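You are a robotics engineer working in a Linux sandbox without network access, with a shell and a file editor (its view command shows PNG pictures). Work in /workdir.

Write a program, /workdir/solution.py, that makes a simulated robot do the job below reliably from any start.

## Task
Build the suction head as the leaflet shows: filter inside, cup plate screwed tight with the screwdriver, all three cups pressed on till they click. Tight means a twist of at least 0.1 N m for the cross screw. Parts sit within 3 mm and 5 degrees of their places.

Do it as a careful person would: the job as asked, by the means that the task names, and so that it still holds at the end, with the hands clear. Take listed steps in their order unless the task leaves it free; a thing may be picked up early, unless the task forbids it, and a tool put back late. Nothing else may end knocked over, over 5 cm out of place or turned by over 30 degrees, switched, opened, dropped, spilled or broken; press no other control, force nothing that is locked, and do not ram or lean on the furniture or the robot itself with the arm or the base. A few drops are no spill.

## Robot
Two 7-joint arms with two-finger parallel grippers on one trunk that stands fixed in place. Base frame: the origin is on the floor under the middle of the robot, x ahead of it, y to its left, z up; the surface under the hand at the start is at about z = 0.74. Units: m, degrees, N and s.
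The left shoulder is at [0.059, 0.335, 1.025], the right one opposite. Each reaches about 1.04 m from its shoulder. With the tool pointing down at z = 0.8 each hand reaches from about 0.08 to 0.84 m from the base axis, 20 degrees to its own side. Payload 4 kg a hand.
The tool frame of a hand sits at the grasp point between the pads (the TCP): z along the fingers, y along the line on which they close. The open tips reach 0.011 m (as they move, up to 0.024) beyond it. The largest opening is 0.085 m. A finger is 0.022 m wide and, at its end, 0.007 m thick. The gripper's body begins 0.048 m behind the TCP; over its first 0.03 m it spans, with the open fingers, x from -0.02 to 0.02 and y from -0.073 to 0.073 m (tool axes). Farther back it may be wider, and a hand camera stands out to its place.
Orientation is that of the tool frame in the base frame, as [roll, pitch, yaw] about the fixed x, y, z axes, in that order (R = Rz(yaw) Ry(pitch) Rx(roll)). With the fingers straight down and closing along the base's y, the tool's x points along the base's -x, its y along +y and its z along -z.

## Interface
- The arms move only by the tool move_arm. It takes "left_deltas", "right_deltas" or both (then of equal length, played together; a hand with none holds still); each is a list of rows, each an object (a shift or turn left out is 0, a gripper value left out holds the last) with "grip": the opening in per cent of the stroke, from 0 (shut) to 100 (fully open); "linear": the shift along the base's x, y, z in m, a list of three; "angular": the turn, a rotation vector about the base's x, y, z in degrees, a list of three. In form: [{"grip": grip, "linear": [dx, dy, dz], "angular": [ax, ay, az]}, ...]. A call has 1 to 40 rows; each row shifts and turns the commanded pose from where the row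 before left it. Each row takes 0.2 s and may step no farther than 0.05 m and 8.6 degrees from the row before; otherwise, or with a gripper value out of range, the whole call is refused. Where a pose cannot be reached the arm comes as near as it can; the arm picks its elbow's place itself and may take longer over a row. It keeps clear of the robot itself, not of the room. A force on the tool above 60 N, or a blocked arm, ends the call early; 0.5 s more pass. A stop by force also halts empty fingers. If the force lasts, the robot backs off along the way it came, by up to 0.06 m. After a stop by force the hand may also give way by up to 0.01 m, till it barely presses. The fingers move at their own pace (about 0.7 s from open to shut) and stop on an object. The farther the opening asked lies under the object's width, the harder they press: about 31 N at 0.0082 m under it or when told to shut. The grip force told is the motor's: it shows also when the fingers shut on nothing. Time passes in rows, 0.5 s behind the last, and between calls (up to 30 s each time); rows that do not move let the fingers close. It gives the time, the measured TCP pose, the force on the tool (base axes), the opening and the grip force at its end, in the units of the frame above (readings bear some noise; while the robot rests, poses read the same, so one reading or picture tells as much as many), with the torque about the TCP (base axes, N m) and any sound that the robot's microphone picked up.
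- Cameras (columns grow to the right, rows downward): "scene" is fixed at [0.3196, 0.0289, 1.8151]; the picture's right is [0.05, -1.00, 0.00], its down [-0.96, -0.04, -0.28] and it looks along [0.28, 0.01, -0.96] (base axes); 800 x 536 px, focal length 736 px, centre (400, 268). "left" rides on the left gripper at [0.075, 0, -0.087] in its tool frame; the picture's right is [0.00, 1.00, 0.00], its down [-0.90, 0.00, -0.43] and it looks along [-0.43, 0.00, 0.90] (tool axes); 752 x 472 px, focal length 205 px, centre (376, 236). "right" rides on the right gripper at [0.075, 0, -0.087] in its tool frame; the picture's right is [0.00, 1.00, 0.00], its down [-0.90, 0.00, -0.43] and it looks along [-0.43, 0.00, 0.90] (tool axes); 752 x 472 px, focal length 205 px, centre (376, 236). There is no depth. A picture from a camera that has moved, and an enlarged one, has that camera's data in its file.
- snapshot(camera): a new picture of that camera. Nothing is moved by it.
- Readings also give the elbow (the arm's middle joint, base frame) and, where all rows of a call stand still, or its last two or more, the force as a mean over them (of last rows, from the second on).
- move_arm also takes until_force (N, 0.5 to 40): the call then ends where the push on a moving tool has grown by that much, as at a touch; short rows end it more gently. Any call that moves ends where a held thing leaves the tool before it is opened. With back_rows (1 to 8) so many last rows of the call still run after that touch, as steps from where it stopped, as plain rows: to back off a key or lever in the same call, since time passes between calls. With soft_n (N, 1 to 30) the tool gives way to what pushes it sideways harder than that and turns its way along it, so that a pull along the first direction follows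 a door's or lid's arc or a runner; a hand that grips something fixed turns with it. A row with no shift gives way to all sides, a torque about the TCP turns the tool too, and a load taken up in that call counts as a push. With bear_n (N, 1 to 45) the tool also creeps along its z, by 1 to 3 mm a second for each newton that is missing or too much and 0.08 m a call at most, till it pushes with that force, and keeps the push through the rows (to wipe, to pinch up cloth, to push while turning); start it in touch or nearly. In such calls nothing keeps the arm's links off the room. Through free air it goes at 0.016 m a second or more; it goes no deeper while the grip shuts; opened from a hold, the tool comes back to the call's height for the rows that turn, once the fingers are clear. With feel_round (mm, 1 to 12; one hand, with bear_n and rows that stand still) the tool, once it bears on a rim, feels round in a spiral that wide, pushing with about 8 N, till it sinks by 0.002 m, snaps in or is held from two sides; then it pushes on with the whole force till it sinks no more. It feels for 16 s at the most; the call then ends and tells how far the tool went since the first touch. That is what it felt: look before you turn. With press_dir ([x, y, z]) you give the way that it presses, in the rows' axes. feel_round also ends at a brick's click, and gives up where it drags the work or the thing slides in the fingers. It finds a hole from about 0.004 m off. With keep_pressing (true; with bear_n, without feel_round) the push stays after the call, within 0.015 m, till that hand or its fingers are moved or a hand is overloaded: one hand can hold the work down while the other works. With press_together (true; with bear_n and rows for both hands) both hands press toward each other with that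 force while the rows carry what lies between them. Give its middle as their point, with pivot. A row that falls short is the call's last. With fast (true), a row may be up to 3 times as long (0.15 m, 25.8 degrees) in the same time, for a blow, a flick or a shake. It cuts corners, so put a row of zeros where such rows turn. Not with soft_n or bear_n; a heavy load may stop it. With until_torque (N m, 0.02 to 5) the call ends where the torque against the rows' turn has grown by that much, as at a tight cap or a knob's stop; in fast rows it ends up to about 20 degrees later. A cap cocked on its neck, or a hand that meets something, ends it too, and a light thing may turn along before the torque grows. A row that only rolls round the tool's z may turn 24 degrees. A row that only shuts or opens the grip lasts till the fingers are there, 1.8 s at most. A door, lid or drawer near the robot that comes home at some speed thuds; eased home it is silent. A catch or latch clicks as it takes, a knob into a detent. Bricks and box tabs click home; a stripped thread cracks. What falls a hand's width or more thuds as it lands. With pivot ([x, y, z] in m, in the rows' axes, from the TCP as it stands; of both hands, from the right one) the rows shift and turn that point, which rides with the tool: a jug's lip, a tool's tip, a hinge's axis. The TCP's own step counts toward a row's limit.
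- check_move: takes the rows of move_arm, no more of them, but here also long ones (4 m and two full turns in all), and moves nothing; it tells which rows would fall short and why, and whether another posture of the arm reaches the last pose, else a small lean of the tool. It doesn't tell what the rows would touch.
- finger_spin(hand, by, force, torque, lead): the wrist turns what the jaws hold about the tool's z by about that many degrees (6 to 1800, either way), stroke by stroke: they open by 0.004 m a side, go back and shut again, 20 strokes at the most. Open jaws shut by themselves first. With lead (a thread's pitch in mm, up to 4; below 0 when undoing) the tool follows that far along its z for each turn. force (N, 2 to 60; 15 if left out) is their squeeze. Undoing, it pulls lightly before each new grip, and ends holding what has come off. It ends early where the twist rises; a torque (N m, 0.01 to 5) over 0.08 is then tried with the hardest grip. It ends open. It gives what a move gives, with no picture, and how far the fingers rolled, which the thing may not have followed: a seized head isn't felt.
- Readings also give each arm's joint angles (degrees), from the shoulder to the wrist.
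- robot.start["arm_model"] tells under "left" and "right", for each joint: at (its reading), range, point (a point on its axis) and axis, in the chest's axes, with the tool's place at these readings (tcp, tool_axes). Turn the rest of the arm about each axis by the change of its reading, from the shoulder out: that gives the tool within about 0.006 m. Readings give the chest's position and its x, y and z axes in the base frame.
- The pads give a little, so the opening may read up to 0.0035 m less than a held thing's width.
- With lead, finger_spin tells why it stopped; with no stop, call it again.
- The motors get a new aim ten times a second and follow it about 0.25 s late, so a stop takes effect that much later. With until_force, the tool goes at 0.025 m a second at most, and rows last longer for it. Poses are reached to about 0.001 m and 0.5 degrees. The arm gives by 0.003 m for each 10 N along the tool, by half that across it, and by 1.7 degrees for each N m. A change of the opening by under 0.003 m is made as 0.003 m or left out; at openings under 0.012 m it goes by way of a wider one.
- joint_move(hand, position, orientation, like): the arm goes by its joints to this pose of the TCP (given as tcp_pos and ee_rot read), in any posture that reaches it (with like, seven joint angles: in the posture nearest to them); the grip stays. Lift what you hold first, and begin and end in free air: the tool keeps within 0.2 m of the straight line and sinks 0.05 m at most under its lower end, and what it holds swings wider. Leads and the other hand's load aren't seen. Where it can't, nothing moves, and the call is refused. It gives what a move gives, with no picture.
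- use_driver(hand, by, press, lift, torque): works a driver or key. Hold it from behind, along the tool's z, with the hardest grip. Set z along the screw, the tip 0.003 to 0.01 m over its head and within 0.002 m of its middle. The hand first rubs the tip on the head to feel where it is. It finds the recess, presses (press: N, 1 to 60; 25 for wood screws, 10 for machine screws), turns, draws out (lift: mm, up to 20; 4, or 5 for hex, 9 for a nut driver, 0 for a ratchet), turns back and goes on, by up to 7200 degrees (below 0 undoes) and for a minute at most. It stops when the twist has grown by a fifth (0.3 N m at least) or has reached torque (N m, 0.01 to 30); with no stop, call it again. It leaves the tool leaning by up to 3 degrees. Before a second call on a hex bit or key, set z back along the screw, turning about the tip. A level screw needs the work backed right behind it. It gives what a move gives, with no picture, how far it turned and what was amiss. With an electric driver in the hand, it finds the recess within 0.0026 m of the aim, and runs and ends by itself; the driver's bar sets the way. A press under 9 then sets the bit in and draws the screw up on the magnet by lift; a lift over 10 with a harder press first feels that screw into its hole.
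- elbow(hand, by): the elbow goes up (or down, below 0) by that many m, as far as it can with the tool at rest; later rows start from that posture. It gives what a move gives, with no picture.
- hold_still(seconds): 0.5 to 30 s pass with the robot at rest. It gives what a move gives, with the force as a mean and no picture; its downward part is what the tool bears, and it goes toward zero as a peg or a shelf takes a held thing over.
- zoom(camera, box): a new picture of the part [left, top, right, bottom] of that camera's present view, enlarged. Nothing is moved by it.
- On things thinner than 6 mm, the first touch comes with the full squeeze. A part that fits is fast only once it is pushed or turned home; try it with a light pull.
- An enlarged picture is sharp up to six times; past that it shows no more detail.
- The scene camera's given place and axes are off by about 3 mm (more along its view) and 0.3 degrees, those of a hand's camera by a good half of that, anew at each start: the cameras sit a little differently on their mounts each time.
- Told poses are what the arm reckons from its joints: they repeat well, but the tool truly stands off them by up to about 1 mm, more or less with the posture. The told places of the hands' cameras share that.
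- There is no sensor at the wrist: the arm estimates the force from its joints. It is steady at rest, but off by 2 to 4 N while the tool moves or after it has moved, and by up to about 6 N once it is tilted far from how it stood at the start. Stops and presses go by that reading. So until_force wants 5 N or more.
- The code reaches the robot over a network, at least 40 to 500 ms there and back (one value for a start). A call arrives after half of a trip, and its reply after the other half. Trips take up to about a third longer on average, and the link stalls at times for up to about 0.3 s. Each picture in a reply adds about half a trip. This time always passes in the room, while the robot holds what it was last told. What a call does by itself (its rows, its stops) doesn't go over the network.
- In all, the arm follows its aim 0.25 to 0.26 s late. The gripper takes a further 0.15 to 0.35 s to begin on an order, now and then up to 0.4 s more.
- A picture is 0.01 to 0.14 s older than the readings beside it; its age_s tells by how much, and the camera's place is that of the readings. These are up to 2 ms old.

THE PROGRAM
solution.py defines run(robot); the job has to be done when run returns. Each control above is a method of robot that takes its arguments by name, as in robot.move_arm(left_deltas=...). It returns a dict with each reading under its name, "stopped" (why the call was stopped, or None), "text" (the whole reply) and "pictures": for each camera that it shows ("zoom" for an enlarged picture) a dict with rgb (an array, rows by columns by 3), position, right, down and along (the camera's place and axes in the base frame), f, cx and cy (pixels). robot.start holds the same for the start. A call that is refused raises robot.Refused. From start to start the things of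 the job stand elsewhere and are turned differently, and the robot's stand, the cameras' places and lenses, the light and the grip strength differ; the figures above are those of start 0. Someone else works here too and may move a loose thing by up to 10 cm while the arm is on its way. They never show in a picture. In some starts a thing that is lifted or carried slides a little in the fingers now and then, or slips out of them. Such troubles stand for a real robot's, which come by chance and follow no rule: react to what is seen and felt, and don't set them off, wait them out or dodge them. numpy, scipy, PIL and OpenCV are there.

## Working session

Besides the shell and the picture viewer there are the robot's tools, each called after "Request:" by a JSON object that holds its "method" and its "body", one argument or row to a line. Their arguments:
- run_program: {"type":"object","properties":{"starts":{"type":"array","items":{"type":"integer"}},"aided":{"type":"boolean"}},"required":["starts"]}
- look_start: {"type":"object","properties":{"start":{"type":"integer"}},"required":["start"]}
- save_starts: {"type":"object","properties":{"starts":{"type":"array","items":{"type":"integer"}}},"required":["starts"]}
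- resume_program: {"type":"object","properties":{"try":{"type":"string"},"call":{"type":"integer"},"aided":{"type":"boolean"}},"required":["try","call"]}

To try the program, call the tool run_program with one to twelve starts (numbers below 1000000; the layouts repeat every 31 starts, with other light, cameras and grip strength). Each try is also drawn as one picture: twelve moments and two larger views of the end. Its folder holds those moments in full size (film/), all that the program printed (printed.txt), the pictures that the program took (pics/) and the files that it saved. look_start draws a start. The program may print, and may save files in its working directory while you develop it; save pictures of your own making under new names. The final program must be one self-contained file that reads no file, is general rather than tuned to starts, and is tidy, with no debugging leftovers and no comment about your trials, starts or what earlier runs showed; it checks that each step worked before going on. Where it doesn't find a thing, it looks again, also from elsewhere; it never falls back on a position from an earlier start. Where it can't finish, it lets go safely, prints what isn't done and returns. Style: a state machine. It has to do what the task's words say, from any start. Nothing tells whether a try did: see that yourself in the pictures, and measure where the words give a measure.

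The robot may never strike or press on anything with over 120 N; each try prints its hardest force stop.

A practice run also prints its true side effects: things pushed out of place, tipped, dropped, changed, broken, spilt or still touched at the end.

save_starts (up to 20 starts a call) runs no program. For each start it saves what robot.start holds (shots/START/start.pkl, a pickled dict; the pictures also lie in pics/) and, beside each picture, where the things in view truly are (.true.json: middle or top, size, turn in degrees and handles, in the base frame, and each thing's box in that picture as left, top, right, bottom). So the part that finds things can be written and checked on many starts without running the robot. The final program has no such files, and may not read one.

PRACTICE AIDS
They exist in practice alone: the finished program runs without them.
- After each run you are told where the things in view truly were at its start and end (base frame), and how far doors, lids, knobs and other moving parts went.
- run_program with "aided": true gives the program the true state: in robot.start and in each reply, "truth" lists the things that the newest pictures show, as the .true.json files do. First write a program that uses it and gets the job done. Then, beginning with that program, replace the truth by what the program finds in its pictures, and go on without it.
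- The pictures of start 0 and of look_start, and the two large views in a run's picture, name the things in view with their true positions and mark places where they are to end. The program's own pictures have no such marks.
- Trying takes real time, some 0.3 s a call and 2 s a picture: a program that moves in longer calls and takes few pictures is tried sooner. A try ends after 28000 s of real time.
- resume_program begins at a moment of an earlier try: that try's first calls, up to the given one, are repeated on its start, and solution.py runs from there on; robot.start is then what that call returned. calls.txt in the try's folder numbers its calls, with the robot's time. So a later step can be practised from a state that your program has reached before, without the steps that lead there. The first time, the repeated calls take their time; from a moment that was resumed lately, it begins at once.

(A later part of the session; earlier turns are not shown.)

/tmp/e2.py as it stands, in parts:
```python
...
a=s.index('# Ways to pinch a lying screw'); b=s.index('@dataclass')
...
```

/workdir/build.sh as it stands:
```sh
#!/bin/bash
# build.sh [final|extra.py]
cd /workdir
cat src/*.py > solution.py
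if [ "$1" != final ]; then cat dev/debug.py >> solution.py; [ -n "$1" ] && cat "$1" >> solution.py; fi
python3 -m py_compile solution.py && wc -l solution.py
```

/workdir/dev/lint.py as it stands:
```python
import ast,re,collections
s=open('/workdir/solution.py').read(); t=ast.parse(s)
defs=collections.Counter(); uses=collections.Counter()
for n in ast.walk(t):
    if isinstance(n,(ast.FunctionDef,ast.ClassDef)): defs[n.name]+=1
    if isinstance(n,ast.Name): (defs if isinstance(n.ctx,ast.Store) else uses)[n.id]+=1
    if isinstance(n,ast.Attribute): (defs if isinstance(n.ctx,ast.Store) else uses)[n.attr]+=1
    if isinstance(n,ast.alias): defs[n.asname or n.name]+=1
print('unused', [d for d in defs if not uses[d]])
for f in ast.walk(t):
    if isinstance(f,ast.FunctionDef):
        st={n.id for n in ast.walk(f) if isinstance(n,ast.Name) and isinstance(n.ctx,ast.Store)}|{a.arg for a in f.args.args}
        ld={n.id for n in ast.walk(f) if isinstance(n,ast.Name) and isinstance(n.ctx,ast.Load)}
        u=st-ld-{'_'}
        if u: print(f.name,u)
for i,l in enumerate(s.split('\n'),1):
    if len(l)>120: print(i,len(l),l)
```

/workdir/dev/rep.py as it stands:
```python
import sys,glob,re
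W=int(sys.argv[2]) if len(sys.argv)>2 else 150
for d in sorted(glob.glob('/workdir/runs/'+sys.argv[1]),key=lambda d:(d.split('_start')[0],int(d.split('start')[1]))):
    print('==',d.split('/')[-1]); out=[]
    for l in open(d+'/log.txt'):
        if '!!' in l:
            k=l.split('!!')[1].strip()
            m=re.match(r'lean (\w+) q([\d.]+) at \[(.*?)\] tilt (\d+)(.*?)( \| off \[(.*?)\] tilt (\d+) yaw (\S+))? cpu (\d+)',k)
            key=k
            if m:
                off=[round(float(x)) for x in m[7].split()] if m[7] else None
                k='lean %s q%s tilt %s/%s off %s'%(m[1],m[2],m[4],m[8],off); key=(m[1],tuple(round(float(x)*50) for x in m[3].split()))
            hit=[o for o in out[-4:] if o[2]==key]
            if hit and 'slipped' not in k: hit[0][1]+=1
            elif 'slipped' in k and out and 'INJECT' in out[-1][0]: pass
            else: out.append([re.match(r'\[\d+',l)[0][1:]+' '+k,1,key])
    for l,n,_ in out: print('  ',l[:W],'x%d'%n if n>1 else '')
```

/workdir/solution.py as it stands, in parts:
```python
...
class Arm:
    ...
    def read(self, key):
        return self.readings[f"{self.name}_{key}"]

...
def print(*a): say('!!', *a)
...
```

Request:
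{"method": "run_program", "body": {
  "starts": [105,106,107,109,111,112,113,190,137,138,141,144],
  "aided": true
}}

```text
start 105: the program ran to its end; ended at 1568 s after 803 calls; force stops 0; side effects: none; picture: runs/052_start105/film.png
truly, at the start (base frame, m): air filter middle [0.657, 0.205, 0.759], turned -154.0 degrees; cup plate middle [0.675, 0.402, 0.755], turned -58.0 degrees; cross screw middle [0.629, -0.285, 0.744], turned -104.0 degrees; cross screw middle [0.654, -0.019, 0.744], turned -27.0 degrees; suction cup middle [0.749, -0.006, 0.758], turned -155.0 degrees; suction cup middle [0.701, 0.072, 0.758], turned 134.0 degrees; suction cup middle [0.567, -0.171, 0.758], turned 101.0 degrees; cross screwdriver middle [0.402, -0.06, 0.755], turned -57.0 degrees
truly, at the end (base frame, m): air filter middle [0.6, 0.091, 0.81], turned -47.0 degrees; cup plate middle [0.585, 0.09, 0.83], turned -90.0 degrees; cross screw middle [0.6, 0.055, 0.818], turned -100.0 degrees; cross screw middle [0.6, 0.125, 0.818], turned 112.0 degrees; suction cup middle [0.629, 0.04, 0.846], turned 131.0 degrees; suction cup middle [0.629, 0.14, 0.846], turned 152.0 degrees; suction cup middle [0.542, 0.091, 0.846], turned 23.0 degrees

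start 106: the program ran to its end; ended at 638 s after 427 calls; force stops 0; side effects: none; picture: runs/052_start106/film.png
truly, at the start (base frame, m): air filter middle [0.538, 0.141, 0.759], turned 57.0 degrees; cup plate middle [0.727, 0.461, 0.755], turned -16.0 degrees; cross screw middle [0.742, 0.052, 0.744], turned -111.0 degrees; cross screw middle [0.627, 0.015, 0.744], turned 96.0 degrees; suction cup middle [0.702, 0.233, 0.758], turned 125.0 degrees; suction cup middle [0.76, 0.098, 0.758], turned -95.0 degrees; suction cup middle [0.664, -0.082, 0.77], turned -144.0 degrees; cross screwdriver middle [0.518, -0.1, 0.755], turned -87.0 degrees
truly, at the end (base frame, m): air filter middle [0.65, 0.141, 0.81], turned 12.0 degrees; cup plate middle [0.635, 0.141, 0.83], turned -91.0 degrees; cross screw middle [0.426, 0.086, 0.744], turned 26.0 degrees; cross screw middle [0.627, 0.015, 0.744], turned 96.0 degrees; suction cup middle [0.433, 0.199, 0.758], turned 66.0 degrees; suction cup middle [0.372, -0.04, 0.758], turned 123.0 degrees; suction cup middle [0.664, -0.082, 0.77], turned -144.0 degrees

start 107: the program ran to its end; ended at 1610 s after 811 calls; force stops 0; side effects: none; picture: runs/052_start107/film.png
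truly, at the start (base frame, m): air filter middle [0.71, 0.251, 0.759], turned 130.0 degrees; cup plate middle [0.519, 0.444, 0.755], turned 173.0 degrees; cross screw middle [0.557, 0.03, 0.744], turned -74.0 degrees; cross screw middle [0.511, 0.251, 0.744], turned -146.0 degrees; suction cup middle [0.691, 0.053, 0.758], turned 111.0 degrees; suction cup middle [0.591, -0.17, 0.758], turned 48.0 degrees; suction cup middle [0.47, 0.075, 0.758], turned -115.0 degrees; cross screwdriver middle [0.436, -0.105, 0.755], turned -82.0 degrees
truly, at the end (base frame, m): air filter middle [0.6, 0.14, 0.81], turned -169.0 degrees; cup plate middle [0.585, 0.14, 0.83], turned -91.0 degrees; cross screw middle [0.6, 0.105, 0.818], turned -123.0 degrees; cross screw middle [0.6, 0.175, 0.818], turned 111.0 degrees; suction cup middle [0.629, 0.19, 0.846], turned 159.0 degrees; suction cup middle [0.629, 0.09, 0.846], turned -34.0 degrees; suction cup middle [0.542, 0.14, 0.847], turned -125.0 degrees

start 109: the program ran to its end; ended at 1909 s after 1027 calls; force stops 0; side effects: none; picture: runs/052_start109/film.png
truly, at the start (base frame, m): air filter middle [0.601, 0.235, 0.759], turned 120.0 degrees; cup plate middle [0.529, 0.364, 0.755], turned -164.0 degrees; cross screw middle [0.431, 0.12, 0.744], turned 174.0 degrees; suction cup middle [0.534, 0.219, 0.758], turned 59.0 degrees; suction cup middle [0.744, -0.136, 0.758], turned 115.0 degrees; suction cup middle [0.614, -0.001, 0.758], turned -170.0 degrees; cross screwdriver middle [0.568, -0.188, 0.755], turned -55.0 degrees
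truly, at the end (base frame, m): air filter middle [0.6, 0.09, 0.81], turned -109.0 degrees; cup plate middle [0.585, 0.089, 0.83], turned -90.0 degrees; cross screw middle [0.6, 0.125, 0.818], turned 78.0 degrees; cross screw middle [0.6, 0.055, 0.818], turned -122.0 degrees; suction cup middle [0.629, 0.14, 0.846], turned 106.0 degrees; suction cup middle [0.629, 0.04, 0.846], turned -9.0 degrees; suction cup middle [0.542, 0.089, 0.847], turned 71.0 degrees

start 111: the program ran to its end; ended at 1782 s after 881 calls; force stops 0; side effects: none; picture: runs/052_start111/film.png
truly, at the start (base frame, m): air filter middle [0.703, -0.002, 0.759], turned -68.0 degrees; cup plate middle [0.56, 0.329, 0.755], turned 105.0 degrees; cross screw middle [0.463, -0.205, 0.744], turned -132.0 degrees; cross screw middle [0.798, -0.185, 0.744], turned -44.0 degrees; suction cup middle [0.73, 0.163, 0.758], turned 129.0 degrees; suction cup middle [0.724, -0.094, 0.758], turned 65.0 degrees; suction cup middle [0.597, -0.11, 0.77], turned 50.0 degrees; cross screwdriver middle [0.396, -0.034, 0.755], turned -73.0 degrees
truly, at the end (base frame, m): cup plate middle [0.585, 0.091, 0.83], turned -91.0 degrees; cross screw middle [0.6, 0.125, 0.818], turned 92.0 degrees; cross screw middle [0.6, 0.055, 0.818], turned -99.0 degrees; suction cup middle [0.63, 0.141, 0.846], turned 170.0 degrees; suction cup middle [0.629, 0.041, 0.846], turned -44.0 degrees; suction cup middle [0.542, 0.092, 0.846], turned -50.0 degrees

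start 112: the program ran to its end; ended at 1676 s after 921 calls; force stops 0; side effects: none; picture: runs/052_start112/film.png
truly, at the start (base frame, m): air filter middle [0.566, 0.301, 0.759], turned 124.0 degrees; cup plate middle [0.439, 0.336, 0.755], turned 165.0 degrees; cross screw middle [0.716, 0.046, 0.744], turned -25.0 degrees; cross screw middle [0.502, 0.204, 0.744], turned 116.0 degrees; suction cup middle [0.698, 0.287, 0.758], turned -128.0 degrees; suction cup middle [0.641, -0.029, 0.77], turned 100.0 degrees; suction cup middle [0.665, -0.185, 0.758], turned 33.0 degrees; cross screwdriver middle [0.401, 0.064, 0.755], turned -104.0 degrees
truly, at the end (base frame, m): air filter middle [0.6, 0.19, 0.81], turned 60.0 degrees; cup plate middle [0.585, 0.19, 0.83], turned -90.0 degrees; cross screw middle [0.6, 0.155, 0.818], turned -82.0 degrees; cross screw middle [0.6, 0.225, 0.818], turned 95.0 degrees; suction cup middle [0.629, 0.241, 0.846], turned -53.0 degrees; suction cup middle [0.629, 0.14, 0.846], turned 163.0 degrees; suction cup middle [0.542, 0.191, 0.847], turned -45.0 degrees; short divider middle [0.515, -0.885, 0.769], turned -90.0 degrees

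start 113: the program ran to its end; ended at 1664 s after 880 calls; force stops 0; side effects: none; picture: runs/052_start113/film.png
truly, at the start (base frame, m): air filter middle [0.737, 0.277, 0.759], turned -175.0 degrees; cup plate middle [0.71, 0.393, 0.755], turned -93.0 degrees; cross screw middle [0.736, 0.053, 0.744], turned 104.0 degrees; cross screw middle [0.768, 0.132, 0.744], turned 97.0 degrees; suction cup middle [0.684, -0.046, 0.77], turned -178.0 degrees; suction cup middle [0.777, -0.184, 0.758], turned 172.0 degrees; suction cup middle [0.555, 0.018, 0.758], turned -109.0 degrees; cross screwdriver middle [0.505, -0.16, 0.755], turned -90.0 degrees
truly, at the end (base frame, m): air filter middle [0.65, 0.09, 0.81], turned -66.0 degrees; cup plate middle [0.635, 0.09, 0.83], turned -90.0 degrees; cross screw middle [0.65, 0.055, 0.818], turned -107.0 degrees; cross screw middle [0.65, 0.125, 0.818], turned 110.0 degrees; suction cup middle [0.593, 0.091, 0.846], turned -129.0 degrees; suction cup middle [0.679, 0.04, 0.846], turned 155.0 degrees; suction cup middle [0.68, 0.14, 0.846], turned -15.0 degrees

start 190: the program ran to its end; ended at 1929 s after 860 calls; force stops 0; side effects: none; picture: runs/052_start190/film.png
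truly, at the start (base frame, m): air filter middle [0.452, 0.198, 0.759], turned -141.0 degrees; cup plate middle [0.706, 0.238, 0.755], turned 77.0 degrees; cross screw middle [0.755, 0.006, 0.744], turned 65.0 degrees; cross screw middle [0.753, 0.072, 0.744], turned -84.0 degrees; suction cup middle [0.677, 0.015, 0.758], turned -9.0 degrees; suction cup middle [0.508, 0.056, 0.758], turned -75.0 degrees; suction cup middle [0.733, -0.258, 0.758], turned -21.0 degrees; cross screwdriver middle [0.466, -0.12, 0.755], turned -123.0 degrees
truly, at the end (base frame, m): air filter middle [0.65, 0.09, 0.81], turned 148.0 degrees; cup plate middle [0.635, 0.09, 0.83], turned -91.0 degrees; cross screw middle [0.65, 0.125, 0.818], turned 118.0 degrees; cross screw middle [0.65, 0.055, 0.818], turned -116.0 degrees; suction cup middle [0.592, 0.091, 0.846], turned -165.0 degrees; suction cup middle [0.679, 0.14, 0.846], turned 23.0 degrees; suction cup middle [0.678, 0.04, 0.846], turned -88.0 degrees

start 137: the program ran to its end; ended at 1700 s after 882 calls; force stops 0; side effects: none; picture: runs/052_start137/film.png
truly, at the start (base frame, m): air filter middle [0.538, 0.141, 0.759], turned 57.0 degrees; cup plate middle [0.727, 0.461, 0.755], turned -16.0 degrees; cross screw middle [0.742, 0.052, 0.744], turned -111.0 degrees; cross screw middle [0.627, 0.015, 0.744], turned 96.0 degrees; suction cup middle [0.702, 0.233, 0.758], turned 125.0 degrees; suction cup middle [0.76, 0.098, 0.758], turned -95.0 degrees; suction cup middle [0.664, -0.082, 0.77], turned -144.0 degrees; cross screwdriver middle [0.518, -0.1, 0.755], turned -87.0 degrees
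truly, at the end (base frame, m): air filter middle [0.651, 0.14, 0.81], turned -168.0 degrees; cup plate middle [0.635, 0.14, 0.83], turned -90.0 degrees; cross screw middle [0.65, 0.175, 0.818], turned -7.0 degrees; cross screw middle [0.65, 0.105, 0.818], turned -117.0 degrees; suction cup middle [0.68, 0.09, 0.847], turned 135.0 degrees; suction cup middle [0.679, 0.19, 0.846], turned -140.0 degrees; suction cup middle [0.592, 0.141, 0.846], turned 139.0 degrees

start 138: the program ran to its end; ended at 1723 s after 843 calls; force stops 0; side effects: none; picture: runs/052_start138/film.png
truly, at the start (base frame, m): air filter middle [0.71, 0.251, 0.759], turned 130.0 degrees; cup plate middle [0.519, 0.444, 0.755], turned 173.0 degrees; cross screw middle [0.557, 0.03, 0.744], turned -74.0 degrees; cross screw middle [0.511, 0.251, 0.744], turned -146.0 degrees; suction cup middle [0.691, 0.053, 0.758], turned 111.0 degrees; suction cup middle [0.591, -0.17, 0.758], turned 48.0 degrees; suction cup middle [0.47, 0.075, 0.758], turned -115.0 degrees; cross screwdriver middle [0.436, -0.105, 0.755], turned -82.0 degrees
truly, at the end (base frame, m): air filter middle [0.6, 0.14, 0.81], turned -85.0 degrees; cup plate middle [0.585, 0.14, 0.83], turned -90.0 degrees; cross screw middle [0.6, 0.105, 0.818], turned -119.0 degrees; cross screw middle [0.6, 0.175, 0.818], turned 107.0 degrees; suction cup middle [0.629, 0.19, 0.846], turned 163.0 degrees; suction cup middle [0.542, 0.141, 0.846], turned 8.0 degrees; suction cup middle [0.629, 0.09, 0.846], turned -50.0 degrees

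start 141: the program ran to its end; ended at 1567 s after 859 calls; force stops 0; side effects: none; picture: runs/052_start141/film.png
truly, at the start (base frame, m): air filter middle [0.694, 0.11, 0.759], turned -130.0 degrees; cup plate middle [0.721, 0.413, 0.755], turned 39.0 degrees; cross screw middle [0.656, 0.207, 0.744], turned 128.0 degrees; cross screw middle [0.662, -0.265, 0.744], turned -127.0 degrees; suction cup middle [0.728, 0.002, 0.758], turned -112.0 degrees; suction cup middle [0.567, 0.003, 0.758], turned 127.0 degrees; suction cup middle [0.682, -0.121, 0.77], turned -105.0 degrees; cross screwdriver middle [0.474, -0.157, 0.755], turned -120.0 degrees; leaflet middle [0.875, 0.082, 0.873], turned -89.0 degrees
truly, at the end (base frame, m): air filter middle [0.6, 0.09, 0.81], turned -1.0 degrees; cup plate middle [0.585, 0.09, 0.83], turned -90.0 degrees; cross screw middle [0.6, 0.125, 0.818], turned 124.0 degrees; cross screw middle [0.6, 0.055, 0.818], turned -105.0 degrees; suction cup middle [0.629, 0.04, 0.846], turned 137.0 degrees; suction cup middle [0.629, 0.14, 0.846], turned -130.0 degrees; suction cup middle [0.542, 0.091, 0.846], turned 147.0 degrees

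start 144: the program ran to its end; ended at 2421 s after 1270 calls; force stops 0; side effects: none; picture: runs/052_start144/film.png
truly, at the start (base frame, m): air filter middle [0.737, 0.277, 0.759], turned -175.0 degrees; cup plate middle [0.71, 0.394, 0.755], turned -93.0 degrees; cross screw middle [0.736, 0.053, 0.744], turned 104.0 degrees; cross screw middle [0.768, 0.132, 0.744], turned 97.0 degrees; suction cup middle [0.684, -0.046, 0.77], turned -178.0 degrees; suction cup middle [0.777, -0.184, 0.758], turned 172.0 degrees; suction cup middle [0.555, 0.018, 0.758], turned -109.0 degrees; cross screwdriver middle [0.505, -0.16, 0.755], turned -90.0 degrees
truly, at the end (base frame, m): air filter middle [0.65, 0.091, 0.81], turned -72.0 degrees; cup plate middle [0.635, 0.091, 0.83], turned -91.0 degrees; cross screw middle [0.65, 0.055, 0.818], turned -122.0 degrees; cross screw middle [0.65, 0.125, 0.818], turned 111.0 degrees; suction cup middle [0.592, 0.091, 0.846], turned 40.0 degrees; suction cup middle [0.679, 0.04, 0.846], turned 54.0 degrees; suction cup middle [0.68, 0.14, 0.846], turned -28.0 degrees
```

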